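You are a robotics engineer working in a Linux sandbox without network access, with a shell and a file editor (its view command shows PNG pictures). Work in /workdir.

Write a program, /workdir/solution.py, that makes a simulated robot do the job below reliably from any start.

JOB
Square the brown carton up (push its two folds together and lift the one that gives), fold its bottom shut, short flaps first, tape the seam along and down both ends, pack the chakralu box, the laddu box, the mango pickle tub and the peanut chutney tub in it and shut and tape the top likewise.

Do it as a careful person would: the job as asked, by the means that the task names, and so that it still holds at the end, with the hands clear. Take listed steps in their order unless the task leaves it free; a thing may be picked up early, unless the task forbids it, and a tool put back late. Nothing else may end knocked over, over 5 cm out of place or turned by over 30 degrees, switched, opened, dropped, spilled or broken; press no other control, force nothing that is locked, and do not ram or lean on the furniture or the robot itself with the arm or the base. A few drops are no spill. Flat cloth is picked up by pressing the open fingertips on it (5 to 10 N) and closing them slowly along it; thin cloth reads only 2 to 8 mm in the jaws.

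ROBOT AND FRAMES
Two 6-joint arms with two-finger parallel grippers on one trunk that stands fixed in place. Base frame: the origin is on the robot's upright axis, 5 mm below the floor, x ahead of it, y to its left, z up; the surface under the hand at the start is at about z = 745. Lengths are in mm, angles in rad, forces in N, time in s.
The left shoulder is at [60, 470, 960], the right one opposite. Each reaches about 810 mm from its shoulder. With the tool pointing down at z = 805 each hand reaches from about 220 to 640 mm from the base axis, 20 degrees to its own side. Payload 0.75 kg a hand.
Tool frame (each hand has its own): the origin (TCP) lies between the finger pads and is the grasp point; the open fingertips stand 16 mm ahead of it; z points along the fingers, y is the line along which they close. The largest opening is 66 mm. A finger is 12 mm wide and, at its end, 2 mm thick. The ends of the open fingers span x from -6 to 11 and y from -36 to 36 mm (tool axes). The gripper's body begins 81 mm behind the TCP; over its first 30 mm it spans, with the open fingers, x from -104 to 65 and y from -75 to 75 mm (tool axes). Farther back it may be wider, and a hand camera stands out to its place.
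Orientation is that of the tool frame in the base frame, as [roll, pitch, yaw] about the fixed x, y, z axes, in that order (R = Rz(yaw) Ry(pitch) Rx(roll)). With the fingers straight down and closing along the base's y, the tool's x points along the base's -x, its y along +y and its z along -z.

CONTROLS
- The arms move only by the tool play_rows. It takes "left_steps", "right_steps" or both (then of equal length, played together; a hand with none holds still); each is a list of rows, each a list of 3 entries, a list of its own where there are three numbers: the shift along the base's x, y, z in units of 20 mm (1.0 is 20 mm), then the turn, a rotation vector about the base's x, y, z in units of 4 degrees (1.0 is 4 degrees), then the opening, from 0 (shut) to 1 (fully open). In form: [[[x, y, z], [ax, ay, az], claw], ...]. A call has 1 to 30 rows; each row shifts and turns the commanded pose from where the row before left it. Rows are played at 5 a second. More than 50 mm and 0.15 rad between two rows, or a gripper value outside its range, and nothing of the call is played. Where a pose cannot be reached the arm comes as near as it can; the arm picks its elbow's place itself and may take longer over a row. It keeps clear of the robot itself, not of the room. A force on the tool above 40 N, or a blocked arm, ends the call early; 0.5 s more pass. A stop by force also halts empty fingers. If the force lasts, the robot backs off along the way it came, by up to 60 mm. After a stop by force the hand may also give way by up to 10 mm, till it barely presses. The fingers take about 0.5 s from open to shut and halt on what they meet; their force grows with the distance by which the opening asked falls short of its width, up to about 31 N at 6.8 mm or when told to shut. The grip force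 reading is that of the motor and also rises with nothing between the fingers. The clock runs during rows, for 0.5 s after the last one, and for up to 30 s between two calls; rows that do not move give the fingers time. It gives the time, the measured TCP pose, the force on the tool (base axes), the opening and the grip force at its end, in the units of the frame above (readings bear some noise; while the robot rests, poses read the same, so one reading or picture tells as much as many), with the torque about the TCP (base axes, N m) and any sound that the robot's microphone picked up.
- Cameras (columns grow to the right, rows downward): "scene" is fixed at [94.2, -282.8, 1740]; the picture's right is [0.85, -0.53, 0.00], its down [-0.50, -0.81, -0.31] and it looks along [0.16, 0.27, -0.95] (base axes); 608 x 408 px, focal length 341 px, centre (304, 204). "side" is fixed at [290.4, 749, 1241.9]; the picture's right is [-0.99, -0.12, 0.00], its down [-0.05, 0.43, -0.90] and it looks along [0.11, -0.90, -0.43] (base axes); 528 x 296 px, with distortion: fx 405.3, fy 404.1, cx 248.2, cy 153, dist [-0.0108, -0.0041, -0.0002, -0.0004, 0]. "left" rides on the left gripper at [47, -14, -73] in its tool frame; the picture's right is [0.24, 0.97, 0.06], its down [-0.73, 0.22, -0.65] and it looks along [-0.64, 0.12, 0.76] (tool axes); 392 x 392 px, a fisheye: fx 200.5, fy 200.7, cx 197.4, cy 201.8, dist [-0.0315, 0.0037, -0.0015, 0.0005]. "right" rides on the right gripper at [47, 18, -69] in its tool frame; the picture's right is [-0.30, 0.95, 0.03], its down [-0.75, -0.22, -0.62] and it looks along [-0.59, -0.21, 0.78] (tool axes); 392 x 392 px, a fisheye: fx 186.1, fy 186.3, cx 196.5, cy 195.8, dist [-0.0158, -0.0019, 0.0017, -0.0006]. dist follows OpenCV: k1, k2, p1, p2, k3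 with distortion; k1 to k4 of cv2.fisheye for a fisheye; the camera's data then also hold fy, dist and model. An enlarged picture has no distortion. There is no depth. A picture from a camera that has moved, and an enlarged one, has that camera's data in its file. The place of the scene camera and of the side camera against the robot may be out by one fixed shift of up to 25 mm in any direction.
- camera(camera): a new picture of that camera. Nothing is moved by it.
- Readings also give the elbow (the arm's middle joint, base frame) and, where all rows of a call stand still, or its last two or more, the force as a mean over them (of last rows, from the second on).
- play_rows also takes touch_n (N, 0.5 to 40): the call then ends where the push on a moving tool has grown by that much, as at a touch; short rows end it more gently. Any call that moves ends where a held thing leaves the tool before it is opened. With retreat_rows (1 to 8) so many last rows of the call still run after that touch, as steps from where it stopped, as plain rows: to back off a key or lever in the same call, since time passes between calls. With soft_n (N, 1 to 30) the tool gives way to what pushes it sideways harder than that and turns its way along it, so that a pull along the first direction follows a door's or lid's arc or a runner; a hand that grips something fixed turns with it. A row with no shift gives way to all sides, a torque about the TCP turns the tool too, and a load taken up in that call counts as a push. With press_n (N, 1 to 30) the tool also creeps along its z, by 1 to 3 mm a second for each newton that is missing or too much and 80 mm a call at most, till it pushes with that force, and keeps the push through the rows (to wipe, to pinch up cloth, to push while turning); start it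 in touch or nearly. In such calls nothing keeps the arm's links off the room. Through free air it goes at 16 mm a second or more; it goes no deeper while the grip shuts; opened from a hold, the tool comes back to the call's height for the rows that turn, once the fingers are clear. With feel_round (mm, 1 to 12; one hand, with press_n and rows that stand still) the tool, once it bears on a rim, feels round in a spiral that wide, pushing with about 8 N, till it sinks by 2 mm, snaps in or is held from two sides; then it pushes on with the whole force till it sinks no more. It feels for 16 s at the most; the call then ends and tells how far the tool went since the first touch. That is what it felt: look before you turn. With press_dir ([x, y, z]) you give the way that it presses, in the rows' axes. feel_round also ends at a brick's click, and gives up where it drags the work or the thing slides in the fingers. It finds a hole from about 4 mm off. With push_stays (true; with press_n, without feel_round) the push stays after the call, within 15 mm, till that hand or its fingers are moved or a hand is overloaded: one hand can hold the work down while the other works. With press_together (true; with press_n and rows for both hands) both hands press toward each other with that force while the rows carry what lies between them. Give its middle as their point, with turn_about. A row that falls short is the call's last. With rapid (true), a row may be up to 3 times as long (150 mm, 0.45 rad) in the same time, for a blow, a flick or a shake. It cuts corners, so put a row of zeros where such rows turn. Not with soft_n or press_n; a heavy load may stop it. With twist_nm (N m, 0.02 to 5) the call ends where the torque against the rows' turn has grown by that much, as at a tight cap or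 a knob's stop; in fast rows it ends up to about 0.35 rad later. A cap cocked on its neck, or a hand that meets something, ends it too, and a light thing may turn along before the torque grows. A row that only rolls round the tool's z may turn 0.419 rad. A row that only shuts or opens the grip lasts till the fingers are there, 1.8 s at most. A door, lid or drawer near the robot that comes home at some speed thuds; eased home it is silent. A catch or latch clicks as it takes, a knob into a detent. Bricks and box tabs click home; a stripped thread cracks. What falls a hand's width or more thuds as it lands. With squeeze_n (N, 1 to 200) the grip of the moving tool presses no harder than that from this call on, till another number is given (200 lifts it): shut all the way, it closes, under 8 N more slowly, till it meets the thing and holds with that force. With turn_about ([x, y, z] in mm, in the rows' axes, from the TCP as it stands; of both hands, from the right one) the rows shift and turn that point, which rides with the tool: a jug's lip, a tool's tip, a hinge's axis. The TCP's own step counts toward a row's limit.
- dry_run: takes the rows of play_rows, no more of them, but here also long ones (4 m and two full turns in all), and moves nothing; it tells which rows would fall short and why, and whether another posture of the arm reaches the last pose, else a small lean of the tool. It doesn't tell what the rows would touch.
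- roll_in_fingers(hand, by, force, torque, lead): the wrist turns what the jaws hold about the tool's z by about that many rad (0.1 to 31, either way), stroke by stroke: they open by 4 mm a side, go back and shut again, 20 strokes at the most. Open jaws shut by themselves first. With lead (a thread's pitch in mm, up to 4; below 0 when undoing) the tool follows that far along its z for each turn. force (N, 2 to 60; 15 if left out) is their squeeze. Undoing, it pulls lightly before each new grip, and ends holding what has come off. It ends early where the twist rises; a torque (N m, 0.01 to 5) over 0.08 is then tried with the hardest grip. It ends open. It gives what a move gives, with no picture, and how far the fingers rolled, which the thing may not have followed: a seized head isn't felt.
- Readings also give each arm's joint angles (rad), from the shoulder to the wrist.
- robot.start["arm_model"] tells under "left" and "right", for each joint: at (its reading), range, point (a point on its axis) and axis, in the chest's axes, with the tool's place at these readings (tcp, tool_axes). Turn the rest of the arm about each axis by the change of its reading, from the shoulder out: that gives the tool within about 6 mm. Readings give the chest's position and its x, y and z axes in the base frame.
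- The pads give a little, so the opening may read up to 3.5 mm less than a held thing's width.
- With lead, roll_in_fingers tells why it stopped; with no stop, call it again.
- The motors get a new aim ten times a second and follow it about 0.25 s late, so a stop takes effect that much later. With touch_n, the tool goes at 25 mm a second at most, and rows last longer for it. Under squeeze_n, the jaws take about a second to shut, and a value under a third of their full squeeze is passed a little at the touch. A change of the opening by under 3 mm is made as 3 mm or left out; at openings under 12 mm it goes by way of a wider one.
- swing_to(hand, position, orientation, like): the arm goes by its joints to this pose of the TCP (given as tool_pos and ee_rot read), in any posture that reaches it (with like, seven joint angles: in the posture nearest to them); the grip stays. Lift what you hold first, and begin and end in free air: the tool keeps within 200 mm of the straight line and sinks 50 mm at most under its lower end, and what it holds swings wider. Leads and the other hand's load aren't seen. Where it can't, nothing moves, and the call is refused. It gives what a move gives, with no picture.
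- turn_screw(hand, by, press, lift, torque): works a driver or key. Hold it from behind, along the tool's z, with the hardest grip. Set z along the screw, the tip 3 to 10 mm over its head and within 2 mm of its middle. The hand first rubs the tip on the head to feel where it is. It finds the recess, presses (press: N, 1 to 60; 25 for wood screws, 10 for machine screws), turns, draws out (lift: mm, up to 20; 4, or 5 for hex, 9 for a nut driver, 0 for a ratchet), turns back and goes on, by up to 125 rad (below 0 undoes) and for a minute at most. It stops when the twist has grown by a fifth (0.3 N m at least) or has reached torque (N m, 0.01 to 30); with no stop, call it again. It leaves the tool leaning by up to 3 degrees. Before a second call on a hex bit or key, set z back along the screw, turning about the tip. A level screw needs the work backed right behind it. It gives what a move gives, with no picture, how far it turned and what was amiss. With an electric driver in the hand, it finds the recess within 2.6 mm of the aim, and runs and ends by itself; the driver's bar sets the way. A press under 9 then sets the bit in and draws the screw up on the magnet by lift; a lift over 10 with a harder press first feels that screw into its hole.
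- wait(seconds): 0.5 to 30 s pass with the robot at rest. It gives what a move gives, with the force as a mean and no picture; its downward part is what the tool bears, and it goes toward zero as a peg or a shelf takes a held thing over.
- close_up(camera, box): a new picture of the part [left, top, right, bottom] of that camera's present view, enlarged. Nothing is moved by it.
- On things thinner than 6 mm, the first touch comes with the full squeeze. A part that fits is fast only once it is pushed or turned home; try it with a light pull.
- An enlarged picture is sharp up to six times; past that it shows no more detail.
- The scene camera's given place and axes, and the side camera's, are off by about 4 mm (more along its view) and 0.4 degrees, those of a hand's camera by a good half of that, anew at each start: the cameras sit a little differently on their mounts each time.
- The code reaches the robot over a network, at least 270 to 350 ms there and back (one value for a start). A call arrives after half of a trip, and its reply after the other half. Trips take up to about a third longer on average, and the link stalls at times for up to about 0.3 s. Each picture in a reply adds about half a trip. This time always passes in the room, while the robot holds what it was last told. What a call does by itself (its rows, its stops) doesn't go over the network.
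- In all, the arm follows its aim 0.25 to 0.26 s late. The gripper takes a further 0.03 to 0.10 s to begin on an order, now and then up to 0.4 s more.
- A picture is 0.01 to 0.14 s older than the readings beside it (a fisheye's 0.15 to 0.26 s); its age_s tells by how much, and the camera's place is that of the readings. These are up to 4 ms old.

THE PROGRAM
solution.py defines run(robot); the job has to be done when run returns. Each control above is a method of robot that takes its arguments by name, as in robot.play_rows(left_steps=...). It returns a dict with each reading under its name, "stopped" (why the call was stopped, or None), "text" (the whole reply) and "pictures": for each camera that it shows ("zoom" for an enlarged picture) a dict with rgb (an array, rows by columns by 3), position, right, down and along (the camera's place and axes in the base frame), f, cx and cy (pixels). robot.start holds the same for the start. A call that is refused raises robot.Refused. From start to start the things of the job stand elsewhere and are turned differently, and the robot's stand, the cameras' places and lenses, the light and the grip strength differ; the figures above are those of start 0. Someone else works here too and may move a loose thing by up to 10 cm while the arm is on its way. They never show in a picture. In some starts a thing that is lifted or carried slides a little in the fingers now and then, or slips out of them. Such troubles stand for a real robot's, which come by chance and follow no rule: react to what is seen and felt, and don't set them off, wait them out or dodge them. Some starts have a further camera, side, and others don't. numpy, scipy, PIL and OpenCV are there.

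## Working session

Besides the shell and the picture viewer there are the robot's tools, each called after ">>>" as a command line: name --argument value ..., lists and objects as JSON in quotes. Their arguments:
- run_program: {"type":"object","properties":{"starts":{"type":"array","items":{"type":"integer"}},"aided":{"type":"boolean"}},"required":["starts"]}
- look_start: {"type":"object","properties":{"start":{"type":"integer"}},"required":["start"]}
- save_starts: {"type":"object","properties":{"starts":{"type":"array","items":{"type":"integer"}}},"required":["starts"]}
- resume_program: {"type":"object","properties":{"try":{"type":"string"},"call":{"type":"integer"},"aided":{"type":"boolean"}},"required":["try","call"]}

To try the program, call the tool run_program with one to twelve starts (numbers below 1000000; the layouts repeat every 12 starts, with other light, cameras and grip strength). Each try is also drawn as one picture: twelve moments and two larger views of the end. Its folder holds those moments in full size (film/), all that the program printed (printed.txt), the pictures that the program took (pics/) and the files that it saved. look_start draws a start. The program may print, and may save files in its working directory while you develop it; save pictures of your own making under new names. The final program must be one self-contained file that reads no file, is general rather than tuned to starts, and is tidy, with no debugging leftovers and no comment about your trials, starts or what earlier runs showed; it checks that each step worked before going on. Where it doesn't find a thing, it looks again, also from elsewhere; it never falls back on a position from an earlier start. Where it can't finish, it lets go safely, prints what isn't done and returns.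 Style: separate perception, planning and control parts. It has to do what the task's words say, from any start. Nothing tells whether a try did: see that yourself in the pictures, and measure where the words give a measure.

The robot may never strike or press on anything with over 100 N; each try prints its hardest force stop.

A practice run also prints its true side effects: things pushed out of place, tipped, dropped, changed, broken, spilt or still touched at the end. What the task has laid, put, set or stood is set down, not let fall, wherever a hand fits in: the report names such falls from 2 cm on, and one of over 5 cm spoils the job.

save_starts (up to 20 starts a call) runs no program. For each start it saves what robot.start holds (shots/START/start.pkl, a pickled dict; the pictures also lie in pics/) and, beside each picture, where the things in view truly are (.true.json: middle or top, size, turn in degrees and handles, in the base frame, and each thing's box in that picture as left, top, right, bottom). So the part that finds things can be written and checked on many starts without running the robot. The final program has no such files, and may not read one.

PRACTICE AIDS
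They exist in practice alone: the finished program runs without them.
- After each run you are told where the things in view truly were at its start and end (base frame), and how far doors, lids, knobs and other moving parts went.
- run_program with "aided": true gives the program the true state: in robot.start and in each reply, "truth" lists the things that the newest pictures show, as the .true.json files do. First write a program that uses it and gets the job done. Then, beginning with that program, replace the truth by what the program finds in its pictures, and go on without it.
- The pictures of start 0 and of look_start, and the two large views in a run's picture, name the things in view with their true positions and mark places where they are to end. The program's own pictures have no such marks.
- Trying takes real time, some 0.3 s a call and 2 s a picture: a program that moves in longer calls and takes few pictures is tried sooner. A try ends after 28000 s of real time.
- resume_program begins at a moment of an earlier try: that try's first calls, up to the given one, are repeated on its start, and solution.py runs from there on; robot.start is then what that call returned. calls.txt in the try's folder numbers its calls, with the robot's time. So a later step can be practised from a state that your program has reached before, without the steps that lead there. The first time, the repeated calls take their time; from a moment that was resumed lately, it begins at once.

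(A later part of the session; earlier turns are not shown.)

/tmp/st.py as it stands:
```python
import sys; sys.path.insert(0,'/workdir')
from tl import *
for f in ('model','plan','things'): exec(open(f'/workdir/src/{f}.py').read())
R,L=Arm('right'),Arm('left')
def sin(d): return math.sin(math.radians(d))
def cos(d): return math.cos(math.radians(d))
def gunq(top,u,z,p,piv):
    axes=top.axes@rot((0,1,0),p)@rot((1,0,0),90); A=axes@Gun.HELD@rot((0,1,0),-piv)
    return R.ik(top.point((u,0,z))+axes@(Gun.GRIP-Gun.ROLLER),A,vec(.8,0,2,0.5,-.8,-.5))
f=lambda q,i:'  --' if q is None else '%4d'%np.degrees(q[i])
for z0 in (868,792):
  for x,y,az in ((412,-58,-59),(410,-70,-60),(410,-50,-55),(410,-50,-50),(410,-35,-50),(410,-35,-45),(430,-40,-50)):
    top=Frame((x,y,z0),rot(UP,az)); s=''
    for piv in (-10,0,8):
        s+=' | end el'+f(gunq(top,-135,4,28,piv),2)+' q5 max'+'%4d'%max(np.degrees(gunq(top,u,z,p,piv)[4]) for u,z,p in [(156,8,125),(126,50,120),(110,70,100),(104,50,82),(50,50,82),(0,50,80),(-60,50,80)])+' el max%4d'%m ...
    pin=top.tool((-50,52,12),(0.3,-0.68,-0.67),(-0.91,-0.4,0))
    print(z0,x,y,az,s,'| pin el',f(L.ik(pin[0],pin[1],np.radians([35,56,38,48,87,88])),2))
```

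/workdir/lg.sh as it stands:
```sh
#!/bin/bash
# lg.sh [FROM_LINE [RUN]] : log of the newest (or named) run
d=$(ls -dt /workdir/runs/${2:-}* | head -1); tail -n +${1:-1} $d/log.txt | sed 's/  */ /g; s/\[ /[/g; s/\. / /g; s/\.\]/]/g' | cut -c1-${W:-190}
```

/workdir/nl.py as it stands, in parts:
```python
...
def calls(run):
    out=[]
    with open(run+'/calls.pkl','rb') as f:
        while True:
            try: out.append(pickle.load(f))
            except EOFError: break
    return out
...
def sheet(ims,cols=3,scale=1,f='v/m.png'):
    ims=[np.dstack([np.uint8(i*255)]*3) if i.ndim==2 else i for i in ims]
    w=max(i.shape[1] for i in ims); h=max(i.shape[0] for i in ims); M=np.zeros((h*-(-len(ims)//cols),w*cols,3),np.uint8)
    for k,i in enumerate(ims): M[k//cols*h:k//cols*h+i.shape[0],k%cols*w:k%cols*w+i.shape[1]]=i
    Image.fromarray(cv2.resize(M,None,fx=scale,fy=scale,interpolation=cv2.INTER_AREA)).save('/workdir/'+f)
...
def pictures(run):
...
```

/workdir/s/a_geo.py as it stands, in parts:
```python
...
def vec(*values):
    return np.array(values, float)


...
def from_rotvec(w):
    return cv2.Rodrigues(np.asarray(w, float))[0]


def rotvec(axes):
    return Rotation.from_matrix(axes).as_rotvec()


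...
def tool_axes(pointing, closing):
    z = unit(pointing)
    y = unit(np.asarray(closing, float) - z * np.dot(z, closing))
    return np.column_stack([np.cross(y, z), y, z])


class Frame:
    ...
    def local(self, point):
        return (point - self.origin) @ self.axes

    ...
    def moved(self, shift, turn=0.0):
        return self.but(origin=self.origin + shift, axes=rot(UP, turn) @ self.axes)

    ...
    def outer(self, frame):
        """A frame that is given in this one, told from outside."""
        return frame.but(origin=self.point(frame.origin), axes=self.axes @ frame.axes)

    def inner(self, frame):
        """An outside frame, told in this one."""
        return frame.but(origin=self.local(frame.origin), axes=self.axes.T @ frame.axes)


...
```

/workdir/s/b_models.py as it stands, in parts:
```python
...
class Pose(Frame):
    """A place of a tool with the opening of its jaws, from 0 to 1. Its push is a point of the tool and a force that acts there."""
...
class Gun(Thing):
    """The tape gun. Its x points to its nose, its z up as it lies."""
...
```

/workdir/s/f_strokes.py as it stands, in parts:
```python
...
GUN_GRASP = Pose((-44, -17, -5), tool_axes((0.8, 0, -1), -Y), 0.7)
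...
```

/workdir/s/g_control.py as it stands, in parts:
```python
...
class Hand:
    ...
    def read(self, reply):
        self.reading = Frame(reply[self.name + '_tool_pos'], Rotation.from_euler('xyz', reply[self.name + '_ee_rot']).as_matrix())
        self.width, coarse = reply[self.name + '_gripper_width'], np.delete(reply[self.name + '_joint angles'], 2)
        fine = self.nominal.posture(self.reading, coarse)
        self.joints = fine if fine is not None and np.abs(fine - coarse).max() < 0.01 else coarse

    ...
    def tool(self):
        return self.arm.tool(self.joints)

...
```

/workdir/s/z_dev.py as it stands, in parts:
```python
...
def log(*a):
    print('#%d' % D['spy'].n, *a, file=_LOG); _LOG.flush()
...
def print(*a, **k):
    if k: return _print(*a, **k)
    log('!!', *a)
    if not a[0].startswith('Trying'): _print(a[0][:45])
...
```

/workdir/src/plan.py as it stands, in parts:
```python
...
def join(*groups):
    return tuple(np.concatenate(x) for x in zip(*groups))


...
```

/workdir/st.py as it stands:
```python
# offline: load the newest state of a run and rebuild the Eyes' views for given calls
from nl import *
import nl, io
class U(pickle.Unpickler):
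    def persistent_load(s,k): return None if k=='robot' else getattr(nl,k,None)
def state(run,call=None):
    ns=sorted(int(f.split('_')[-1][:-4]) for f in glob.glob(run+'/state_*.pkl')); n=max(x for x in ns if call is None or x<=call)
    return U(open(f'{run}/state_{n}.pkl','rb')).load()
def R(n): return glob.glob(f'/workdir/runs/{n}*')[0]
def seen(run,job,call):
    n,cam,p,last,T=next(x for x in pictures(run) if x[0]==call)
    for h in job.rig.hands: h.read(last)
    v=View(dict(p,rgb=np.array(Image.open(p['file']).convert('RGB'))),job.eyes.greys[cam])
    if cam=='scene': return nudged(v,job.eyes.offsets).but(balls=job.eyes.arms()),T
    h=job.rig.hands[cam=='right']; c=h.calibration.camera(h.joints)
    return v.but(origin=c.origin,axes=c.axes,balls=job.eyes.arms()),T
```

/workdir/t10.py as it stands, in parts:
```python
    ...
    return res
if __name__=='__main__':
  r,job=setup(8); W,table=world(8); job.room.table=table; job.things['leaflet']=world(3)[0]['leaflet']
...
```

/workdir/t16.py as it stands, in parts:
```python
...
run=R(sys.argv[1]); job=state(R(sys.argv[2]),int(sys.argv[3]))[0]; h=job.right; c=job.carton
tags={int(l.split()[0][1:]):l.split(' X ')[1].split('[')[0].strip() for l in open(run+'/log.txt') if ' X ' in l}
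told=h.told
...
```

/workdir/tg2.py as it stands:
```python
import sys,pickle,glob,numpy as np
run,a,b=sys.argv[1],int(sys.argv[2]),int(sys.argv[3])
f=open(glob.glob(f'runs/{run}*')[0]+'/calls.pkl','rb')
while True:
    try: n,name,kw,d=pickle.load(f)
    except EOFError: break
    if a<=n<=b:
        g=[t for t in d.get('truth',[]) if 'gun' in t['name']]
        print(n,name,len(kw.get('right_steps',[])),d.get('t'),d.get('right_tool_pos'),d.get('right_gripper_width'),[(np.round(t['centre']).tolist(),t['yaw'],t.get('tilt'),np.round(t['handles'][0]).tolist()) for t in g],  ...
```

```bash
cd /workdir; cat s/e_room.py s/g_control.py
```

```text
# ====================================================================== planning

class Way:
    """A stroke as one hand is to make it: named phases of poses that are told in a frame, and the joints' path through them."""

    def __init__(self, hand, frame, phases):
        self.hand, self.frame, self.phases = hand, frame, phases
        self.path, self.swept, self.gap, self.ease, self.blockers = None, None, 12.0, 0.0, set()

    def poses(self, *phases):
        return [self.frame.outer(pose) for phase in phases or self.phases for pose in self.phases.get(phase, ())]

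    def hemmed(self, gaps):
        """Takes note of the least gap to each thing. A loose thing that is in the way can be set aside."""
        self.blockers |= {name for name in LOOSE if gaps.get(name, 99) < 3}
        self.gap = min([self.gap] + [gap for name, gap in gaps.items() if name not in self.blockers])

    @property
    def lifts(self):
        return self.poses('lift')[-1].origin[2] > self.poses('reach')[0].origin[2] + 10

    @property
    def possible(self):
        return self.gap > 0 and self.ease > 0

    @property
    def merit(self):
        return min(self.gap, 60 * self.ease) + 0.3 * (self.gap + 30 * self.ease) - 7 * len(self.blockers) - 50 * (not self.possible)


class Room:
    """What the arms have to keep clear of, and ways round it."""
    MARGIN = 14.0
    STAND = Boxes(block((0, 0, 740), (188, 700, 95)) + block((60, 470, 900), (60, 60, 100)) + block((60, -470, 900), (60, 60, 100)))
    SWEEP = vec(600, 600, 450, 200, 220, 120)

    def __init__(self, hands):
        self.hands, self.things = hands, {}
        self.table = TABLE + 65  # keeps the arms above the things till these and the table have been found
        self.random = np.random.default_rng(0)

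    def solids(self, *without):
        solids = {'stand': self.STAND, 'table': Boxes(block((500, 0, self.table - 300), (900, 1400, 300)))}
        solids.update((name, thing.solid()) for name, thing in self.things.items())
        return {name: solid for name, solid in solids.items() if name not in without}

    @staticmethod
    def gaps(balls, solids):
        """Each solid's distance from a set of balls, or from each of many sets."""
        return {name: (solid.distance(balls[..., :3]) - balls[..., 3]).min(-1) for name, solid in solids.items()}

    def gauge(self, hand):
        """A function that tells for postures of the arm how far it is from the other arm, from each thing and from its own axis."""
        solids, other = self.solids(), self.hands[hand is self.hands[0]].balls()[0]

        def gaps(postures):
            balls = hand.balls(postures)
            squares = (balls[..., :3] ** 2).sum(-1, keepdims=True) + (other[:, :3] ** 2).sum(-1) - 2 * balls[..., :3] @ other[:, :3].T
            _, wrist, _, waist, _, tool = hand.arm.links(postures)
            columns = [(np.sqrt(np.abs(squares)) - other[:, 3] - balls[..., 3:]).min((1, 2)) - 8, *self.gaps(balls, solids).values(),
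                       ((wrist - hand.arm.shoulder) * waist[..., 0]).sum(1) - 60]
            if hand.held:
                columns.append(self.MARGIN + 40 * hand.arm.reserve(postures, hand.held))
            if isinstance(hand.held, Gun):  # it would pivot in the fingers if its axle did not stay level
                columns.append(self.MARGIN + 11 - 100 * np.abs(tool[:, 2] @ hand.held.axes[:, 2]))
            return np.column_stack(columns)

        return gaps

    @staticmethod
    def paths(hand, poses):
        """Each run of the joints that takes the tool straight from pose to pose, with the jaws' openings along it."""
        stops = poses[:1] + [stop for a, b in zip(poses, poses[1:]) for stop in a.towards(b, a.strides(b, 20, 6))]
        for first in hand.arm.postures(stops[0]):
            path = [first]
            for stop in stops:
                q = hand.solve(stop, path[-1])
                if q is None or np.abs(q - path[-1]).max() > 0.45 or abs(q[4]) < 0.12:
                    break
                path.append(q)
            else:
                yield np.array(path[1:]), np.array([stop.grip for stop in stops])

    def choose(self, hand, frame, stroke, *choices, touching=('carton',), takes=None, sweeps=np.zeros((0, 4))):
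        """The best way to make a stroke. Each of the choices lists values for one of its arguments, the preferred ones first.
        The stroke may touch some things, take one of them along, or move one through the balls that it sweeps."""
        best, best_score = None, -np.inf
        solids, others = self.solids(), self.solids('table', *touching)
        for picks in sorted(itertools.product(*map(enumerate, choices)), key=lambda picks: sum(k for k, _ in picks)):
            cost = 0.4 * sum(k for k, _ in picks)
            if best_score > 15 - cost:
                break
            phases = stroke(*(value for _, value in picks))
            for path, grips in self.paths(hand, Way(hand, frame, phases).poses()):
                way, balls = Way(hand, frame, phases), hand.arm.balls(path, hand.width if hand.held else grips[0] * OPENING)
                held = way.poses('reach')[0].inner(takes) if takes else hand.held
                cargo = hand.arm.carried(path[grips == 0], held.balls()) if held else [sweeps]
                way.path, way.swept = path, np.vstack([*balls, *cargo])
                reserve = hand.arm.reserve(path[grips == 0], held) if takes and way.lifts else hand.arm.reserve(path, hand.held)
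                way.ease = min(0.35, hand.arm.margin(path), np.abs(path[:, 4]).min(), path[:, 2].min() - 0.6, 0.1 + reserve.min() / 3)
                way.hemmed(self.gaps(way.swept, others))
                way.hemmed(self.gaps(balls[0], solids))
                way.hemmed({} if 'table' in touching else self.gaps(np.vstack(balls), {'table': solids['table']}))
                score = way.merit - cost - 0.3 * np.abs(path[0] - hand.aim).sum()
                if score > best_score:
                    best, best_score = way, score
        if best is None or not best.possible:
            raise Failed(f'the {hand.name} hand has no room or reach for {stroke.__name__.replace("_", " ")}')
        return best

    def route(self, hand, goal):
        """The corners of a free way through the joints' space, from the present aim to the goal."""
        gaps, ends = self.gauge(hand), np.array([hand.aim, goal])
        tight = gaps(ends)[:, None] - 1.0

        def free(a, b):
            postures = np.linspace(a, b, 2 + int(np.linalg.norm((b - a) * self.SWEEP) / 15))
            away = np.linalg.norm((postures - ends[:, None]) * self.SWEEP, axis=2, keepdims=True)
            needed = np.minimum((tight + 0.1 * away).min(0), self.MARGIN)
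            return all((gaps(postures[k::4]) >= needed[k::4]).all() for k in range(min(4, len(postures))))

        def grow(tree, target):
            branch = min(tree, key=lambda branch: np.linalg.norm((branch[-1] - target) * self.SWEEP))
            share = next((share for share in (1.0, 0.4, 0.15) if free(branch[-1], branch[-1] + (target - branch[-1]) * share)), 0)
            if share:
                tree.append(branch + [branch[-1] + (target - branch[-1]) * share])
            return share == 1.0

        def shortened(path):
            corners = path[:1]
            while len(path) > 1:
                path = path[next((k for k in range(len(path) - 1, 1, -1) if free(path[0], path[k])), 1):]
                corners.append(path[0])
            return corners

        if free(*ends):
            return [goal]
        widening = np.minimum(1 + np.arange(150) / 25, 2.5)[:, None, None]
        low = np.maximum(ends.min(0) - widening * vec(0.5, 0.8, 0.6, 0.5, 0.6, 0.4), np.r_[-2.0, -0.9, 0.5, Arm.LOW[3:] + 0.12])
        high = np.minimum(ends.max(0) + widening * vec(0.3, 0.1, 0.6, 0.5, 0.6, 0.4), np.r_[2.0, 1.1, 2.6, Arm.HIGH[3:] - 0.12])
        trees, batches = [[[end]] for end in ends], self.random.uniform(low, high, (150, 40, 6))
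        for target in (posture for batch in batches for posture in batch[gaps(batch).min(1) > self.MARGIN]):
            if all([grow(tree, target) for tree in trees]):
                path = shortened(trees[0][-1] + trees[1][-1][-2::-1])
                for _ in range(2):
                    path = shortened([a + (b - a) * k / 4 for a, b in zip(path, path[1:]) for k in range(4)] + path[-1:])[::-1]
                return path[1:]
        raise Failed(f'there is no free way for the {hand.name} arm')

    def escape(self, hand):
        """Postures along the best straight way out, for a hand that has stopped near or on something."""
        gaps, tool, ways = self.gauge(hand), hand.goal, []
        for direction in (-tool.axes[:, 2], UP, UP - tool.axes[:, 2], X, -X, Y, -Y):
            stops = (hand.solve(tool.moved(unit(direction) * distance), hand.aim) for distance in range(10, 200, 10))
            path = [hand.aim, *itertools.takewhile(lambda q: q is not None, stops)]
            short = np.maximum(self.MARGIN - gaps(np.array(path)).min(1), 0)
            ways.append((short[:short.argmin()].sum() + 20 * short.min(), path[:short.argmin() + 1]))
        return min(ways, key=lambda way: way[0])[1]

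    def viewpoints(self, hand, target, count, azimuths=range(0, 360, 45), slopes=(50, 75), distances=(240, 310)):
        """Postures, as unlike as may be, from which the hand's camera looks at the target."""
        found = []
        for azimuth, slope, distance, roll in itertools.product(azimuths, slopes, distances, range(0, 360, 40)):
            sight = rot(UP, azimuth) @ vec(cos(slope), 0, -sin(slope))
            camera = Frame(target - sight * distance, tool_axes(sight, UP) @ rot(UP, roll))
            found += [q for q in hand.arm.postures(camera.outer(hand.calibration.mount.inner(BASE)))
                      if hand.arm.margin(q) > 0.25 and abs(q[4]) > 0.35 and abs(q[3]) < 1.9 and q[2] > 0.8]
        found = np.reshape(found, (-1, 6))
        found = found[self.gauge(hand)(found).min(1) > 25]
        picked = sorted(found, key=lambda q: np.abs(q - hand.aim).sum())[:1]
        while 0 < len(picked) < min(count, len(found)):
            picked.append(found[np.linalg.norm((found[:, None] - picked) * vec(2, 2, 2, 1, 1, 0.6), axis=2).min(1).argmax()])
        tour = picked[:1]
        while len(picked) > 1:
            tour.append(picked.pop(1 + np.abs(np.array(picked[1:]) - tour[-1]).sum(1).argmin()))
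        return tour
# ======================================================================= control

class Hand:
    """One arm with its gripper: what is read of it, what it aims at, and the pose that the robot was last told."""
    FRICTION = np.radians([0.17, 0.48, 0.42, 0.16, 0.29, 0.18])
    FRICTION_PER_NM = np.radians([0.0, 0.093, 0.0, 0.1, 0.0, 0.0])
    SAG_PER_NM = np.radians([0.0, 0.175, 0.125, 0.52, 0.25, 0.9])
    GIVE_PER_NM = np.radians([0.45, 0.55, 0.42, 1.7, 0.9, 3.0])

    def __init__(self, name, side, start):
        self.name, self.side, self.nominal = name, side, Arm(side)
        self.read(start)
        camera = View(start['pictures'][name])
        self.calibration = Calibration(side, self.reading.inner(Frame(camera.origin, camera.axes)))
        self.aim, self.grip, self.held, self.weight = self.joints, min(1.0, self.width / OPENING), None, 0.0
        self.told, self.slack, self.bias = self.reading, np.zeros(6), np.zeros(6)

    def read(self, reply):
        self.reading = Frame(reply[self.name + '_tool_pos'], Rotation.from_euler('xyz', reply[self.name + '_ee_rot']).as_matrix())
        self.width, coarse = reply[self.name + '_gripper_width'], np.delete(reply[self.name + '_joint angles'], 2)
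        fine = self.nominal.posture(self.reading, coarse)
        self.joints = fine if fine is not None and np.abs(fine - coarse).max() < 0.01 else coarse

    @property
    def arm(self):
        return self.calibration.arm

    @property
    def tool(self):
        return self.arm.tool(self.joints)

    @property
    def goal(self):
        tool = self.arm.tool(self.aim)
        return Pose(tool.origin, tool.axes, self.grip)

    @property
    def has_lost_hold(self):
        return not -10 < self.width - self.held.thickness < 7

    def balls(self, postures=None):
        postures = self.joints if postures is None else postures
        return self.arm.balls(postures, self.width, self.held.balls()) if self.held else self.arm.balls(postures, self.grip * OPENING)

    def solve(self, pose, near):
        q = self.arm.posture(pose, near)
        return None if q is None or self.arm.margin(q) < 0.03 else q

    def braced(self, pose, near):
        """The pose to aim at, so that the soft arm stands at the given one while its push acts."""
        q = pose.push and self.solve(pose, near)
        if q is None:
            return pose
        tool = self.arm.tool(q - self.GIVE_PER_NM * self.arm.torques(q, pose.point(pose.push[0]), pose.axes @ pose.push[1]))
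        return Pose(tool.origin, tool.axes, pose.grip)

    def command(self, q):
        """Aims at a posture. What the robot is to be told makes up for the joints' sag and friction."""
        self.slack = np.clip(self.slack + (q - self.aim) / math.radians(0.12), -1, 1)
        self.aim, own = q, self.arm.own_torques(q)
        load = self.arm.torques(q, self.goal.point(self.held.point(self.held.MASS)), -UP * self.weight) if self.held else 0.0
        friction = self.FRICTION + self.FRICTION_PER_NM * np.abs(own + load)
        self.told = self.nominal.tool(q + friction * self.slack - self.SAG_PER_NM * own - self.GIVE_PER_NM * load - self.bias)


class Rig:
    """Moves the two arms."""
    PARKED = np.radians([-30, -50, 140, 0, 80, 0])
    ROWS, BENT = 30, 0.05

    def __init__(self, robot):
        self.robot, self.heard = robot, ''
        self.hands = [Hand('left', 1, robot.start), Hand('right', -1, robot.start)]
        self.room = Room(self.hands)

    def call(self, control, moving, **arguments):
        """Makes one call and takes its readings. Fails if the moving hands were stopped."""
        try:
            reply = getattr(self.robot, control)(**arguments)
        except self.robot.Refused as refusal:
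            reply = dict(self.robot.wait(seconds=0.5), stopped=str(refusal))
        self.heard += reply.get('heard') or ''
        for hand in self.hands:
            hand.read(reply)
        if reply['stopped'] or 'out of reach' in reply['text'] or any(np.abs(hand.joints - hand.aim).max() > 0.6 for hand in moving):
            for hand in moving:
                hand.told, hand.aim = hand.reading, hand.joints
            raise Failed(reply['stopped'] or 'an arm did not get where it was sent')

    def wait(self, seconds=0.5):
        self.call('wait', [], seconds=seconds)

    def play(self, paths, **options):
        """Plays a list of (posture, grip) for each hand, five a second."""
        count, rows = max(map(len, paths.values())), {hand: [] for hand in paths}
        size = math.ceil(count / math.ceil(count / (self.ROWS - 4)))
        for k in range(count):
            before = {hand: hand.told for hand in paths}
            for hand, path in paths.items():
                q, hand.grip = path[min(k, len(path) - 1)]
                hand.command(q)
            parts = max(before[hand].strides(hand.told, 48, 8.3) for hand in paths)
            for hand in paths:
                shift, turn = hand.told.origin - before[hand].origin, np.degrees(rotvec(hand.told.axes @ before[hand].axes.T))
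                rows[hand] += [[(shift / 20 / parts).tolist(), (turn / 4 / parts).tolist(), float(hand.grip)]] * parts
            if len(rows[hand]) >= size or k == count - 1:
                self.call('play_rows', paths, **{hand.name + '_steps': rows[hand] for hand in paths}, **options)
                rows = {hand: [] for hand in paths}

    def trace(self, poses, speed, turn=30):
        """Takes each hand straight through its list of poses, all in step, at up to so many mm and degrees a second."""
        paths, last = {hand: [(hand.aim, hand.grip)] for hand in poses}, {hand: hand.goal for hand in poses}
        for k in range(max(map(len, poses.values()))):
            ends = {hand: hand.braced(own[min(k, len(own) - 1)], paths[hand][-1][0]) for hand, own in poses.items()}
            strides = max(last[hand].strides(end, speed / 5, turn / 5) for hand, end in ends.items())
            for hand, path in paths.items():
                for pose in last[hand].towards(ends[hand], strides):
                    path.append((hand.solve(pose, path[-1][0]), pose.grip))
                    if path[-1][0] is None:
                        raise Failed(f'a pose is out of reach of the {hand.name} hand')
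            last = ends
        self.play({hand: path[1:] for hand, path in paths.items()})

    def perform(self, ways, phase, speed, turn=30):
        self.trace({way.hand: way.poses(phase) for way in ways if phase in way.phases}, speed, turn)

    def arrive(self, ways, phase, speed, within):
        """Performs a phase in free air, and again with a corrected aim till the tools end within so many mm of their poses."""
        starts = {way: way.hand.goal for way in ways}
        self.perform(ways, phase, speed)
        for _ in range(2):
            ways = [way for way in ways if math.dist(way.hand.tool.origin, way.hand.goal.origin) > within]
            for way in ways:
                way.hand.bias = way.hand.bias + np.clip(way.hand.joints - way.hand.aim, -0.03, 0.03)
            if ways:
                self.trace({way.hand: [starts[way]] * 2 + way.poses(phase) for way in ways}, speed)

    def feel(self, steps):
        """Moves each hand on by its step, again and again, till something holds it back."""
        def lag(hand):
            return (hand.goal.origin - hand.tool.origin) @ unit(steps[hand])

        free = {hand: lag(hand) for hand in steps}
        for _ in range(15):
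            self.trace({hand: [hand.goal.moved(steps[hand])] for hand in free}, 20)
            free = {hand: free[hand] for hand in free if lag(hand) < free[hand] + 4.5}
            if not free:
                break

    def jaws(self, hand, grip, **options):
        self.play({hand: [(hand.aim, grip)] * 3}, **options)

    def swing(self, hand, q):
        """Goes by the joints, as is needed to pass a straight wrist. It also sets the robot's own commanded pose anew."""
        hand.command(q)
        position, orientation = hand.told.origin.tolist(), Rotation.from_matrix(hand.told.axes).as_euler('xyz').tolist()
        self.call('swing_to', [hand], hand=hand.name, position=position, orientation=orientation, like=np.insert(q, 2, 0).tolist())

    def travel(self, hand, goal, grip=None):
        """Takes one arm to a posture by a free way. Its jaws are set while it is parked."""
        if grip not in (None, hand.grip):
            self.park(hand)
            hand.grip = grip
        if np.abs(hand.aim - goal).max() < 1e-6:
            return
        hand.bias, corners, path = np.zeros(6), [hand.aim] + self.room.route(hand, goal), []
        for a, b in zip(corners, corners[1:]):
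            strides = math.ceil(np.degrees(np.abs(b - a) * vec(1.8, 1.8, 1.4, 1, 1, 1)).max() / (4 if hand.held else 6))
            shares = np.cumsum([0.3, 0.65] + [1] * strides + [0.65, 0.3] if hand.held else [1] * strides + [0.5])
            path += [a + (b - a) * share for share in shares / shares[-1]]
        rows = []
        for q in path:
            if q[4] * (rows[-1][0] if rows else hand.aim)[4] < 0:
                before, after = (np.r_[q[:4], math.copysign(self.BENT, side * q[4]), q[5]] for side in (-1, 1))
                self.play({hand: rows + [(before, hand.grip)]})
                self.swing(hand, after)
                rows = []
            rows.append((np.r_[q[:4], math.copysign(max(abs(q[4]), self.BENT), q[4]), q[5]], hand.grip))
        self.play({hand: rows})

    def park(self, *hands):
        """Takes the arms out of the scene camera's view."""
        for hand in hands or sorted(self.hands, key=lambda hand: -hand.tool.origin[2]):
            self.travel(hand, self.PARKED)

    def back_off(self, hand):
        self.play({hand: [(q, hand.grip) for q in self.room.escape(hand)]})
        self.swing(hand, hand.aim)
```

```bash
cd /workdir; python3 - <<'P'
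import pickle,numpy as np
for run,ns in (('088_start40',(308,309)),('088_start45',(404,)),('088_start37',(138,))):
    f=open(f'runs/{run}/calls.pkl','rb')
    while True:
        try: n,name,kw,d=pickle.load(f)
        except EOFError: break
        if n in ns:
            print(n,[l for l in d['text'].split('\n') if not l.startswith(('left_','chest'))], d.get('heard'))
            if 'right_steps' in kw and n!=309: print(np.round([np.r_[r[0],r[1]] for r in kw['right_steps']][::3],2))
P
python3 tg2.py 088_start43 488 501; ls runs/088_start40/pics | sed -n '/^3[0-4]/p' | tr '\n' ' '; cat pv.py
```

```text
308 ['t: 803.6', 'right_tool_pos: [621.9, -370.5, 984.9]', 'right_ee_rot: [1.498, 0.892, 2.025]', 'right_ft_force: [1.8, 0.2, -0.4]', 'right_moment: [0.03, 0.03, -0.03]', 'right_gripper_width: 0.0', 'right_grasp_force: 19.6', 'right_joint angles: [0.005, 0.469, 0.0, 1.946, -0.614, -0.993, 1.07]', 'right_elbow: [248.8, -469.0, 1200.0]', "right joints allow a turn about the tool's z of: [1.92, -4.014]", 'stopped in row 10 (right hand): the held thing left the tool; the commanded pose is now the measured one'] None
[[ 0.01 -0.09 -0.36  1.4   0.53 -0.07]
 [-0.   -0.18 -0.31  1.39  0.49 -0.11]
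 [-0.02 -0.26 -0.28  1.37  0.42 -0.13]
 [-0.05 -0.34 -0.26  1.35  0.34 -0.15]
 [-0.02 -0.12 -0.07  0.4   0.08 -0.05]]
309 ['t: 805.0', 'right_tool_pos: [622.0, -371.2, 986.0]', 'right_ee_rot: [1.491, 0.892, 2.017]', 'right_ft_force: [-2.0, 1.5, 0.5]', 'right_mean force: [-2.5, 1.11, 0.87]', 'right_moment: [-0.14, 0.28, -0.19]', 'right_gripper_width: 46.2', 'right_grasp_force: 0.0', 'right_joint angles: [0.003, 0.469, 0.0, 1.946, -0.614, -0.998, 1.07]', 'right_elbow: [248.8, -469.0, 1200.0]', "right joints allow a turn about the tool's z of: [1.92, -4.014]"] None
404 ['t: 1084.6', 'right_tool_pos: [608.2, -364.3, 968.1]', 'right_ee_rot: [1.539, 0.916, 2.086]', 'right_ft_force: [-1.3, 0.2, 1.1]', 'right_moment: [0.02, 0.03, -0.04]', 'right_gripper_width: 0.0', 'right_grasp_force: 17.7', 'right_joint angles: [0.007, 0.476, 0.0, 1.995, -0.637, -1.023, 1.031]', 'right_elbow: [250.2, -469.0, 1198.9]', "right joints allow a turn about the tool's z of: [1.92, -4.014]", 'stopped in row 20 (right hand): the held thing left the tool; the commanded pose is now the measured one'] None
[[ 0.04 -0.11 -0.3   1.13  0.84 -0.18]
 [ 0.04 -0.14 -0.27  1.14  0.82 -0.2 ]
 [ 0.04 -0.17 -0.26  1.15  0.79 -0.21]
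 [ 0.04 -0.2  -0.24  1.16  0.75 -0.22]
 [ 0.04 -0.24 -0.24  1.16  0.7  -0.23]
 [ 0.03 -0.27 -0.23  1.17  0.64 -0.24]
 [ 0.02 -0.3  -0.23  1.18  0.58 -0.24]
 [-0.   -0.33 -0.23  1.18  0.51 -0.25]]
138 ['t: 292.2', 'right_tool_pos: [185.7, -541.8, 1001.3]', 'right_ee_rot: [3.141, 0.173, 2.611]', 'right_ft_force: [2.6, -1.5, 3.0]', 'right_moment: [0.12, 0.19, 0.0]', 'right_gripper_width: 66.0', 'right_grasp_force: 0.1', 'right_joint angles: [-0.513, -0.864, 0.0, 2.442, -0.003, 1.391, 0.017]', 'right_elbow: [-105.0, -376.8, 1200.0]', "left joints allow a turn about the tool's z of: [0.524, -5.585]", 'stopped in row 6 (left hand): the held thing left the tool; the commanded pose is now the measured one'] None
488 wait 0 1362.5 [387.4, -491.8, 758.2] 21.8 [([424.0, -445.0, 767.0], 35.0, 0, [358.0, -513.0, 767.0])]  []
489 play_rows 14 1366.1 [377.1, -466.4, 833.5] 22.1 [([416.0, -429.0, 823.0], 19.0, 41, [332.0, -473.0, 830.0])]  []
490 play_rows 14 1369.7 [361.6, -448.6, 910.5] 21.8 [([410.0, -428.0, 903.0], 3.0, 88, [317.0, -433.0, 922.0])]  []
491 play_rows 18 1374.7 [456.8, -414.8, 1116.9] 21.8 [([443.0, -395.0, 1165.0], -12.0, 91, [448.0, -394.0, 1070.0])]  []
492 play_rows 18 1379.1 [550.2, -497.8, 1204.9] 21.8 [([546.0, -461.0, 1243.0], 112.0, 88, [560.0, -483.0, 1152.0])]  []
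493 play_rows 17 1383.4 [516.6, -728.7, 1252.7] 21.8 [([523.0, -725.0, 1306.0], -135.0, 97, [547.0, -708.0, 1215.0])]  []
494 swing_to 0 1384.5 [506.2, -745.7, 1256.0] 21.8 [([511.0, -742.0, 1310.0], -142.0, 98, [538.0, -728.0, 1220.0])]  []
495 play_rows 17 1388.8 [594.8, -688.9, 1122.7] 21.8 [([629.0, -629.0, 1141.0], 75.0, 99, [603.0, -712.0, 1101.0])]  []
496 play_rows 17 1393.0 [619.1, -403.2, 968.3] 21.8 [([609.0, -354.0, 920.0], 126.0, 89, [646.0, -405.0, 991.0])]  []
497 play_rows 0 1399.1 [619.1, -403.0, 968.1] 21.8 [([609.0, -354.0, 920.0], 126.0, 89, [646.0, -405.0, 991.0])]  []
498 close_up 0 None None None [([609.0, -354.0, 920.0], 126.0, 89, [646.0, -405.0, 991.0])]  []
499 play_rows 0 1404.5 [619.0, -403.0, 968.1] 21.8 [([608.0, -354.0, 920.0], 126.0, 89, [646.0, -405.0, 991.0])]  []
500 close_up 0 None None None [([608.0, -354.0, 920.0], 126.0, 89, [646.0, -405.0, 991.0])]  []
501 close_up 0 None None None [([608.0, -354.0, 920.0], 126.0, 89, [646.0, -405.0, 991.0])]  []
303_zoom.json 303_zoom.png 324_zoom.json 324_zoom.png 325_zoom.json 325_zoom.png 332_zoom.json 332_zoom.png 336_zoom.json 336_zoom.png 344_zoom.json 344_zoom.png 346_right.json 346_right.png # pv.py RUN scale cols calls... : sheet of the program's pictures (d suffix: draw things of the latest state)
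from st import *
run=R(sys.argv[1]); P={p[0]:p for p in pictures(run)}
sheet([np.array(Image.open(P[int(n)][2]['file']).convert('RGB')) for n in sys.argv[4:]],int(sys.argv[3]),float(sys.argv[2]))
```

```bash
cd /workdir; ./lg.sh 0 088_start43 | sed -n 160,167p; cat st.py | head -30; python3 - <<'P'
from st import *
def pic(run,n):
    P={p[0]:p for p in pictures(R(run))}; k=min((k for k in P if k>=n)); print(k); return np.array(Image.open(P[k][2]['file']).convert('RGB'))
sheet([pic('088_start43',501),pic('088_start40',315),pic('088_start45',410)],3,1.0)
P
```

```text
#485 see tape [422.2 -446.5 769.6] 35.0 | err [-1.8 -1.5 2.6] -0.0 tilt 0 [122, 136] r20
#486 reach r [0.1 -0.4 -0.4] F5 w46
#490 lift r [-0.9 -0.1 -2 ] F17 w22
#498 at ['right end', 'first half', 'second half'] r 0.35 l 0.22
#499 hold l [9.3 -1.2 45.9] F25 w33 | c [423 -110 865] -57 0 tip -0 sk 90 [90, 90, 90, 90]
#500 see carton [422.5 -112.4 867.1] -56.8 roll 0 skew 89 | err [-0.4 -2 2.2] 0.6 roll 0 tip -0 skew 90 [[90, 90, 90, 90], [1, -1, 1, 0]] [96, 149] r25
#501 held gun [4 -0 -4.1 0.1 -3.9 0.1] [[32, 163], [10, 137], [34, 168], [10, 133], [14, 192], [5, 129], [17, 519], [2, 125], [28, 731]]
#501 !! Trying to tape the bottom: the tape gun was not seen in the fingers.
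# offline: load the newest state of a run and rebuild the Eyes' views for given calls
from nl import *
import nl, io
class U(pickle.Unpickler):
    def persistent_load(s,k): return None if k=='robot' else getattr(nl,k,None)
def state(run,call=None):
    ns=sorted(int(f.split('_')[-1][:-4]) for f in glob.glob(run+'/state_*.pkl')); n=max(x for x in ns if call is None or x<=call)
    return U(open(f'{run}/state_{n}.pkl','rb')).load()
def R(n): return glob.glob(f'/workdir/runs/{n}*')[0]
def seen(run,job,call):
    n,cam,p,last,T=next(x for x in pictures(run) if x[0]==call)
    for h in job.rig.hands: h.read(last)
    v=View(dict(p,rgb=np.array(Image.open(p['file']).convert('RGB'))),job.eyes.greys[cam])
    if cam=='scene': return nudged(v,job.eyes.offsets).but(balls=job.eyes.arms()),T
    h=job.rig.hands[cam=='right']; c=h.calibration.camera(h.joints)
    return v.but(origin=c.origin,axes=c.axes,balls=job.eyes.arms()),T
501
318
414
```

View /workdir/v/m.png

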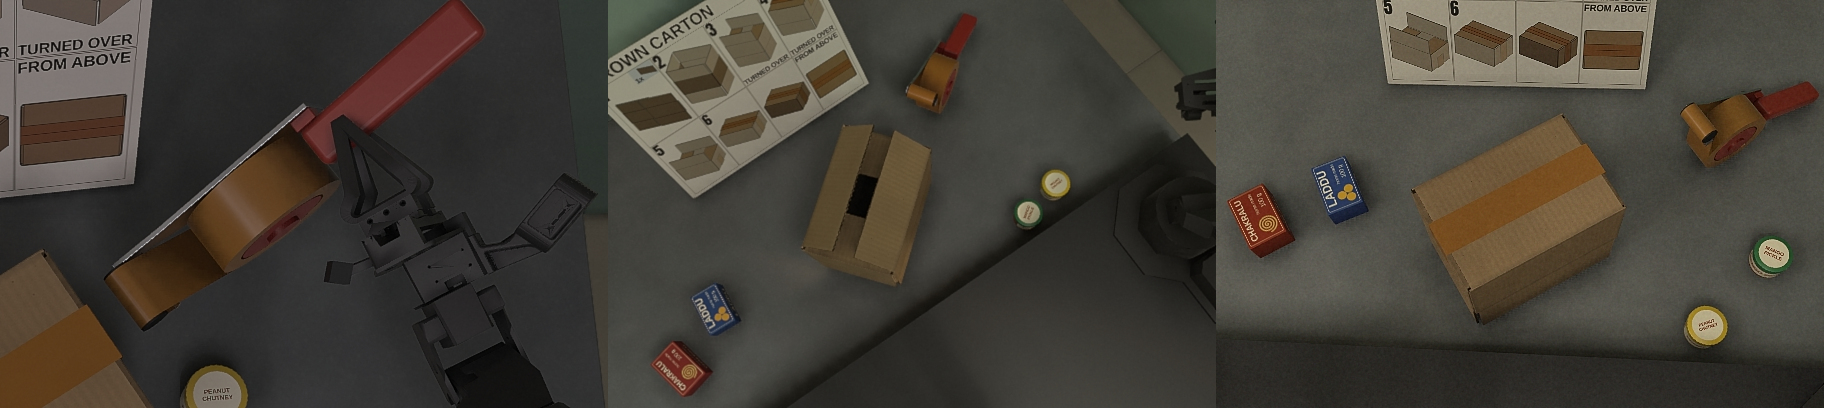

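```bash
cd /workdir; cat nl.py | head -50; grep -n "^GUN_GRASP" old/s_088/f_strokes.py; cat s/c_vision.py | sed -n 1,165p
```

```text
# offline helpers on the new code base
import sys, json, pickle, glob, os, time
for _f in sorted(glob.glob('/workdir/s/[a-h]_*.py')): exec(compile(open(_f).read(), _f, 'exec'))
from PIL import Image
np.set_printoptions(precision=1,suppress=True,linewidth=200)
def log(*a): pass
def pic(f):
    d=json.load(open(f[:-4]+'.json')); d['rgb']=np.array(Image.open(f).convert('RGB')); return d
def calls(run):
    out=[]
    with open(run+'/calls.pkl','rb') as f:
        while True:
            try: out.append(pickle.load(f))
            except EOFError: break
    return out
def truths(i):
    T={}
    for f in glob.glob(f'/workdir/shots/{i}/pics/*.true.json'):
        for t in json.load(open(f))['things']: T[t['name'].replace('brown carton ','')]=t
    for c in calls(f'/workdir/runs/073_start{i}'):
        for t in c[3].get('truth') or []: T[t['name'].replace('brown carton ','')]=t
    return T
PANELS=[f'{s} bottom flap' for s in('front','right','back','left')]+['brown carton','right wall','back wall','left wall']+[f'{s} top flap' for s in('front','right','back','left')]
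def flat_truth(T):
    c=Carton((400,0,750),rot(UP,-90)@rot(X,90),2); k=[i for i,n in enumerate(PANELS) if n in T]; b=np.array([T[PANELS[i]]['centre'] for i in k])
    x=least_squares(lambda x:(c.moved(x[:3],x[3]).shape().centres[k]-b).ravel(),np.zeros(4)).x
    return c.moved(x[:3],x[3])
def draw(view,*things,gain=90):
    im=np.clip(view.rgb*gain,0,255).astype(np.uint8).copy()
    for t in things:
        s=t.shape(); m=s.marks(t.grain/2); p=s.at(m); p=p[s.hit(view.origin,p-view.origin)>0.999]
        for u,ok in zip(view.project(p),view.sees(p)):
            if (u>=0).all() and (u<view.size).all(): im[int(u[1]),int(u[0])]=(0,255,255) if ok else (255,0,255)
    return im
def sheet(ims,cols=3,scale=1,f='v/m.png'):
    ims=[np.dstack([np.uint8(i*255)]*3) if i.ndim==2 else i for i in ims]
    w=max(i.shape[1] for i in ims); h=max(i.shape[0] for i in ims); M=np.zeros((h*-(-len(ims)//cols),w*cols,3),np.uint8)
    for k,i in enumerate(ims): M[k//cols*h:k//cols*h+i.shape[0],k%cols*w:k%cols*w+i.shape[1]]=i
    Image.fromarray(cv2.resize(M,None,fx=scale,fy=scale,interpolation=cv2.INTER_AREA)).save('/workdir/'+f)
def lastrun(k=1): return sorted(glob.glob('/workdir/runs/*'),key=os.path.getmtime)[-k]
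GRID=np.array([(x,y,740.) for x in range(320,640,15) for y in range(-500,450,15)])
def readq(r,h):
    A=Arm(1 if h=='left' else -1); q=np.delete(np.array(r[h+'_joint angles'],float),2)
    return A.posture(Frame(r[h+'_tool_pos'],Rotation.from_euler('xyz',r[h+'_ee_rot']).as_matrix()),q)
def pictures(run):
    "(call number, camera, picture, last readings, last truth) of each picture that the program took"
    fs=[f for f in sorted(glob.glob(run+'/pics/*.png'),key=lambda f:int(os.path.basename(f).split('_')[0])) if '/000_' not in f]; out=[]; C=calls(run)
    if not os.path.exists(run+'/pics/000_scene.png'): fs=fs[len(C[0][3]['pictures']):]
    for n,name,kw,r in C:
        if 'left_tool_pos' in r: last=r
118:GUN_GRASP = Pose((-56, -17, -8), tool_axes((-0.14, 0, -1), -Y), 0.7)
# ==================================================================== perception

class View(Frame):
    """A picture, with its camera's place and lens, and with what is known to stand in its way."""
    HUES = {'brown': (30, 26, 0.2), 'warm': (14, 30, 0.44), 'red': (2, 20, 0.35), 'blue': (222, 30, 0.25),
            'green': (135, 45, 0.25), 'yellow': (49, 14, 0.42)}

    def __init__(self, picture, grey=1.0):
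        left, _, right = np.linalg.svd(np.column_stack([picture['right'], picture['down'], picture['along']]))
        super().__init__(picture['position'], left @ right)
        self.rgb = np.float32(picture['rgb'] / grey)
        self.size = vec(*self.rgb.shape[1::-1])
        self.focal, self.centre = vec(picture['f'], picture.get('fy', picture['f'])), vec(picture['cx'], picture['cy'])
        self.fisheye = np.r_[picture['dist'][::-1], 1.0] if picture.get('model') == 'fisheye' else None
        self.balls, self.screens, self.maps = np.zeros((0, 4)), [], {}

    def project(self, points):
        d = self.local(points)
        if self.fisheye is None:
            return d[..., :2] / np.maximum(d[..., 2:], 1e-3) * self.focal + self.centre
        angle = np.arctan2(np.hypot(d[..., :1], d[..., 1:2]), d[..., 2:])
        return unit(d[..., :2]) * angle * np.polyval(self.fisheye, angle ** 2) * self.focal + self.centre

    @staticmethod
    def sample(image, pixels):
        """The image's values at rows of pixels."""
        parts = np.array_split(np.float32(pixels - 0.5), 1 + len(pixels) // 30000)
        return np.concatenate([cv2.remap(image, part, None, cv2.INTER_LINEAR, borderMode=cv2.BORDER_REPLICATE) for part in parts])

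    def sees(self, points):
        """Which of the points lie in the picture with nothing before them."""
        pixels, rays = self.project(points), points - self.origin
        seen = ((pixels > 4) & (pixels < self.size - 4)).all(-1) & (unit(rays) @ self.axes[:, 2] > 0.55)
        centres = self.balls[:, :3] - self.origin
        along = np.clip(unit(rays) @ centres.T, 0, np.linalg.norm(rays, axis=-1, keepdims=True))
        off = (centres ** 2).sum(1) - along * (2 * unit(rays) @ centres.T - along)
        seen &= (off > (self.balls[:, 3] + 4) ** 2)[:, np.linalg.norm(centres, axis=1) > self.balls[:, 3] + 10].all(-1)
        for screen in self.screens:
            seen &= screen.hit(self.origin, rays) > 1
        return seen

    def grey(self, points):
        """The colour of the table: that of the bluer part of what is seen at these points."""
        colours = self.sample(self.rgb, self.project(points[None, self.sees(points)]))[0] + 1
        warmth = colours[:, 0] / colours[:, 2]
        return np.median(colours[warmth <= np.percentile(warmth, 40)], axis=0)

    def likeness(self, colour):
        """How surely each pixel has the colour, from 0 to 1."""
        if colour not in self.maps:
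            hue, saturation, value = cv2.split(cv2.cvtColor(cv2.GaussianBlur(self.rgb, (0, 0), 0.8), cv2.COLOR_RGB2HSV))
            saturation = saturation * value / (value + 0.05)
            if colour == 'white':
                like = np.clip((value - 1.1) / 0.4, 0, 1) * np.clip((0.3 - saturation) / 0.1, 0, 1)
            else:
                middle, span, least = self.HUES[colour]
                like = np.clip((span - np.abs(wrap(hue - middle))) / 8 + 0.5, 0, 1) * np.clip((saturation - least) / 0.16 + 0.5, 0, 1)
            self.maps[colour] = cv2.morphologyEx(np.float32(like), cv2.MORPH_CLOSE, np.ones((5, 5)))
        return self.maps[colour]

    def outline(self, shape, marks):
        """Those of the marks that stand against the background, their places and the way out of the shape at each."""
        number, axis = marks[:, :2].astype(int).T
        points = shape.at(marks)
        out = unit(np.cross(points - self.origin, shape.axes[number, :, axis]))
        out *= np.sign(((points - shape.centres[number]) * out).sum(1))[:, None]
        for gap in (0.1, 3, 8):
            free = np.isinf(shape.hit(self.origin, points + out * gap - self.origin))
            marks, points, out = marks[free], points[free], out[free]
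        return marks, points, out

    def edges(self, thing, marks, radius):
        """Seeks the thing's outline within so many pixels of where it should be."""
        shape = thing.shape()
        marks, points, out = self.outline(shape, marks)
        seen = self.sees(points)
        marks, points, out = marks[seen], points[seen], out[seen]
        pixels = self.project(points)
        if not seen.any():
            return Edges(marks, pixels, pixels, 0)
        along = unit(self.project(points + shape.axes[marks[:, 0].astype(int), :, marks[:, 1].astype(int)]) - pixels)
        across = along[:, ::-1] * (-1, 1)
        across *= np.sign(((self.project(points + out) - pixels) * across).sum(1))[:, None]

        def profile(image, steps):
            line = pixels[:, None] + across[:, None] * steps[:, None]
            return sum(self.sample(image, line + k * along[:, None]) for k in (-1, 0, 1)) / 3

        steps = np.arange(-radius - 3.0, radius + 3.1)
        like = profile(self.likeness(thing.colour), steps)
        fall = sum(like[:, 3 - k:len(steps) - 3 - k] - like[:, 3 + k:len(steps) - 3 + k] for k in (1, 2, 3)) / 3
        pixels = pixels + across * steps[3 + fall.argmax(1), None]
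        for _ in range(2):
            colours = profile(self.rgb, np.linspace(-3, 3, 13))
            tint = colours - colours.mean(-1, keepdims=True)
            tint -= tint[:, -2:].mean(1, keepdims=True)
            inside = tint[:, :2].mean(1, keepdims=True)
            share = np.clip((tint * inside).sum(-1) / ((inside ** 2).sum(-1) + 1e-6), 0, 1)
            pixels = pixels + across * np.clip((share.mean(1, keepdims=True) - 0.5) * 6.5, -1, 1)
        found = fall.max(1) > 0.35
        return Edges(marks[found], pixels[found], across[found], len(found))

    def misfit(self, shape, edges):
        """How many pixels the shape's outline lies outside each edge that was found for it."""
        return ((self.project(shape.at(edges.marks)) - edges.pixels) * edges.across).sum(1)


Edges = collections.namedtuple('Edges', 'marks pixels across sought')


def search(view, guesses, reach):
    """Slides each of the guesses so far about the table, and gives the one with the most contrast along its outline."""
    like, grain = view.likeness(guesses[0].colour), guesses[0].grain
    count = int(reach / grain)
    grid = np.mgrid[-count:count + 1, -count:count + 1, :1].reshape(3, -1).T * grain
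    grid = grid[np.linalg.norm(grid, axis=1) <= reach]
    for screen in view.screens:
        grid = grid[(screen.distance(guesses[0].origin + grid) > 10) | ~grid.any(1)]
    best = -1.0, None
    for guess in guesses:
        shape = guess.shape()
        _, points, out = view.outline(shape, shape.marks(2.5 * grain))
        inside, outside = points - 0.9 * grain * out, points + 0.9 * grain * out
        shifts = grid
        for stride, keep in ((1 + len(points) // 14, 400), (1, 1)):
            within, without = (view.sample(like, view.project(shifts[:, None] + ring[::stride])) for ring in (inside, outside))
            contrast = (within * (1.2 - without)).mean(1)
            shifts = shifts[np.argsort(-contrast)[:keep]]
        if contrast.max() > best[0]:
            best = contrast.max(), guess.moved(shifts[0])
    return best[1]


def fit(build, spread, radii=(8, 4, 3)):
    """Finds the numbers for which build gives a thing and views of it that agree; spread is how large each may well be.
    Gives the numbers and, for each view, how many marks of the outline were found in their place and how many were sought."""
    spread, x = np.asarray(spread, float), np.zeros(len(spread))
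    thing, views = build(x)
    marks = thing.shape().marks(thing.grain)
    for radius in radii:
        edges = [view.edges(thing, marks, radius) for view in views]

        def misfits(values):
            trial, seen_from = build(values * spread)
            shape = trial.shape()
            return [view.misfit(shape, found) for view, found in zip(seen_from, edges)]

        def residuals(values):
            misfit = np.concatenate(misfits(values)) * 5 / radius
            return np.r_[np.sign(misfit) * np.sqrt(np.log1p(misfit ** 2)), values]

        x = least_squares(residuals, x, method='lm', ftol=1e-4, max_nfev=12 * (len(x) + 1)).x
        thing, views = build(x * spread)
    return x * spread, np.array([((np.abs(misfit) < 2).sum(), found.sought) for misfit, found in zip(misfits(x), edges)])


class Calibration:
    """How an arm and its camera truly stand against what is read: offsets of the joints, of the base and of the camera."""
    SPREAD = (0.4, 0.5, 0.5, 1.5, 1.5, 3.5) + (3, 3, 3, 0.25, 0.25) + (3, 3, 3, 0.25, 0.25, 0.25)

    def __init__(self, side, mount, values=(0,) * len(SPREAD)):
        self.mount, self.lens = mount, nudged(mount, values[11:])
        self.arm = Arm(side, values[:6], values[6:9], values[9:11])

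    def camera(self, joints):
```

```bash
cd /workdir; cat > t19.py <<'P'
from st import *
import re
OLD=Pose((-56, -17, -8), tool_axes((-0.14, 0, -1), -Y), 0.7)
def true_gun(g,guess,conv):
    gc = np.array(g['centre']); h = np.array(g['handles'][0])
    def res(x):
        A = from_rotvec(x) @ guess
        return np.r_[gc + A @ vec(-93.7, -17.7, 0) - h, np.degrees(np.arccos(A[2, 2])) - g.get('tilt', 0), 3 * x]
    return Gun(gc, from_rotvec(least_squares(res, np.zeros(3)).x) @ guess).moved(*conv)
if __name__=='__main__':
  G=OLD if sys.argv[1]<'089' else GUN_GRASP
  for run in sorted(glob.glob(f'runs/{sys.argv[1]}*')):
    ns=[int(m) for m in re.findall(r'#(\d+)\s+held gun',open(run+'/log.txt').read())]
    if not ns: continue
    job,_,conv=state(run,ns[0]); h=job.right; prev=None; out=[]
    for n,name,kw,r in calls(run):
        if 'right_tool_pos' not in r: continue
        g=[t for t in r.get('truth',[]) if 'gun' in t['name']]; h.read(r)
        if not g or not 15<h.width<25 or math.dist(g[0]['centre'],h.tool.origin)>90: prev=None; continue
        nom=h.tool.outer(G.inner(Gun((0,0,0),np.eye(3)))); t=true_gun(g[0],nom.axes,conv)
        d=t.local(h.tool.origin)-G.origin; a=np.degrees(rotvec(nom.axes.T@t.axes))
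        if prev is not None and (np.abs(d-prev[0]).max()>5 or np.abs(a-prev[1]).max()>7): out.append(f'{n}: {d-prev[0]} {a-prev[1]}')
        prev=d,a
    print(run[5:],' | '.join(out).replace('  ',' '))
P
python3 t19.py 088 | cut -c1-700
```

```text
Traceback (most recent call last):
  File "/workdir/t19.py", line 20, in <module>
    nom=h.tool.outer(G.inner(Gun((0,0,0),np.eye(3)))); t=true_gun(g[0],nom.axes,conv)
                                                         ~~~~~~~~^^^^^^^^^^^^^^^^^^^^
  File "/workdir/t19.py", line 9, in true_gun
    return Gun(gc, from_rotvec(least_squares(res, np.zeros(3)).x) @ guess).moved(*conv)
           ~~~~~~~~~~~~~~~~~~~~~~~~~~~~~~~~~~~~~~~~~~~~~~~~~~~~~~~~~~~~~~~~~~~~~^^^^^^^
TypeError: nl.Frame.moved() argument after * must be an iterable, not NoneType
```

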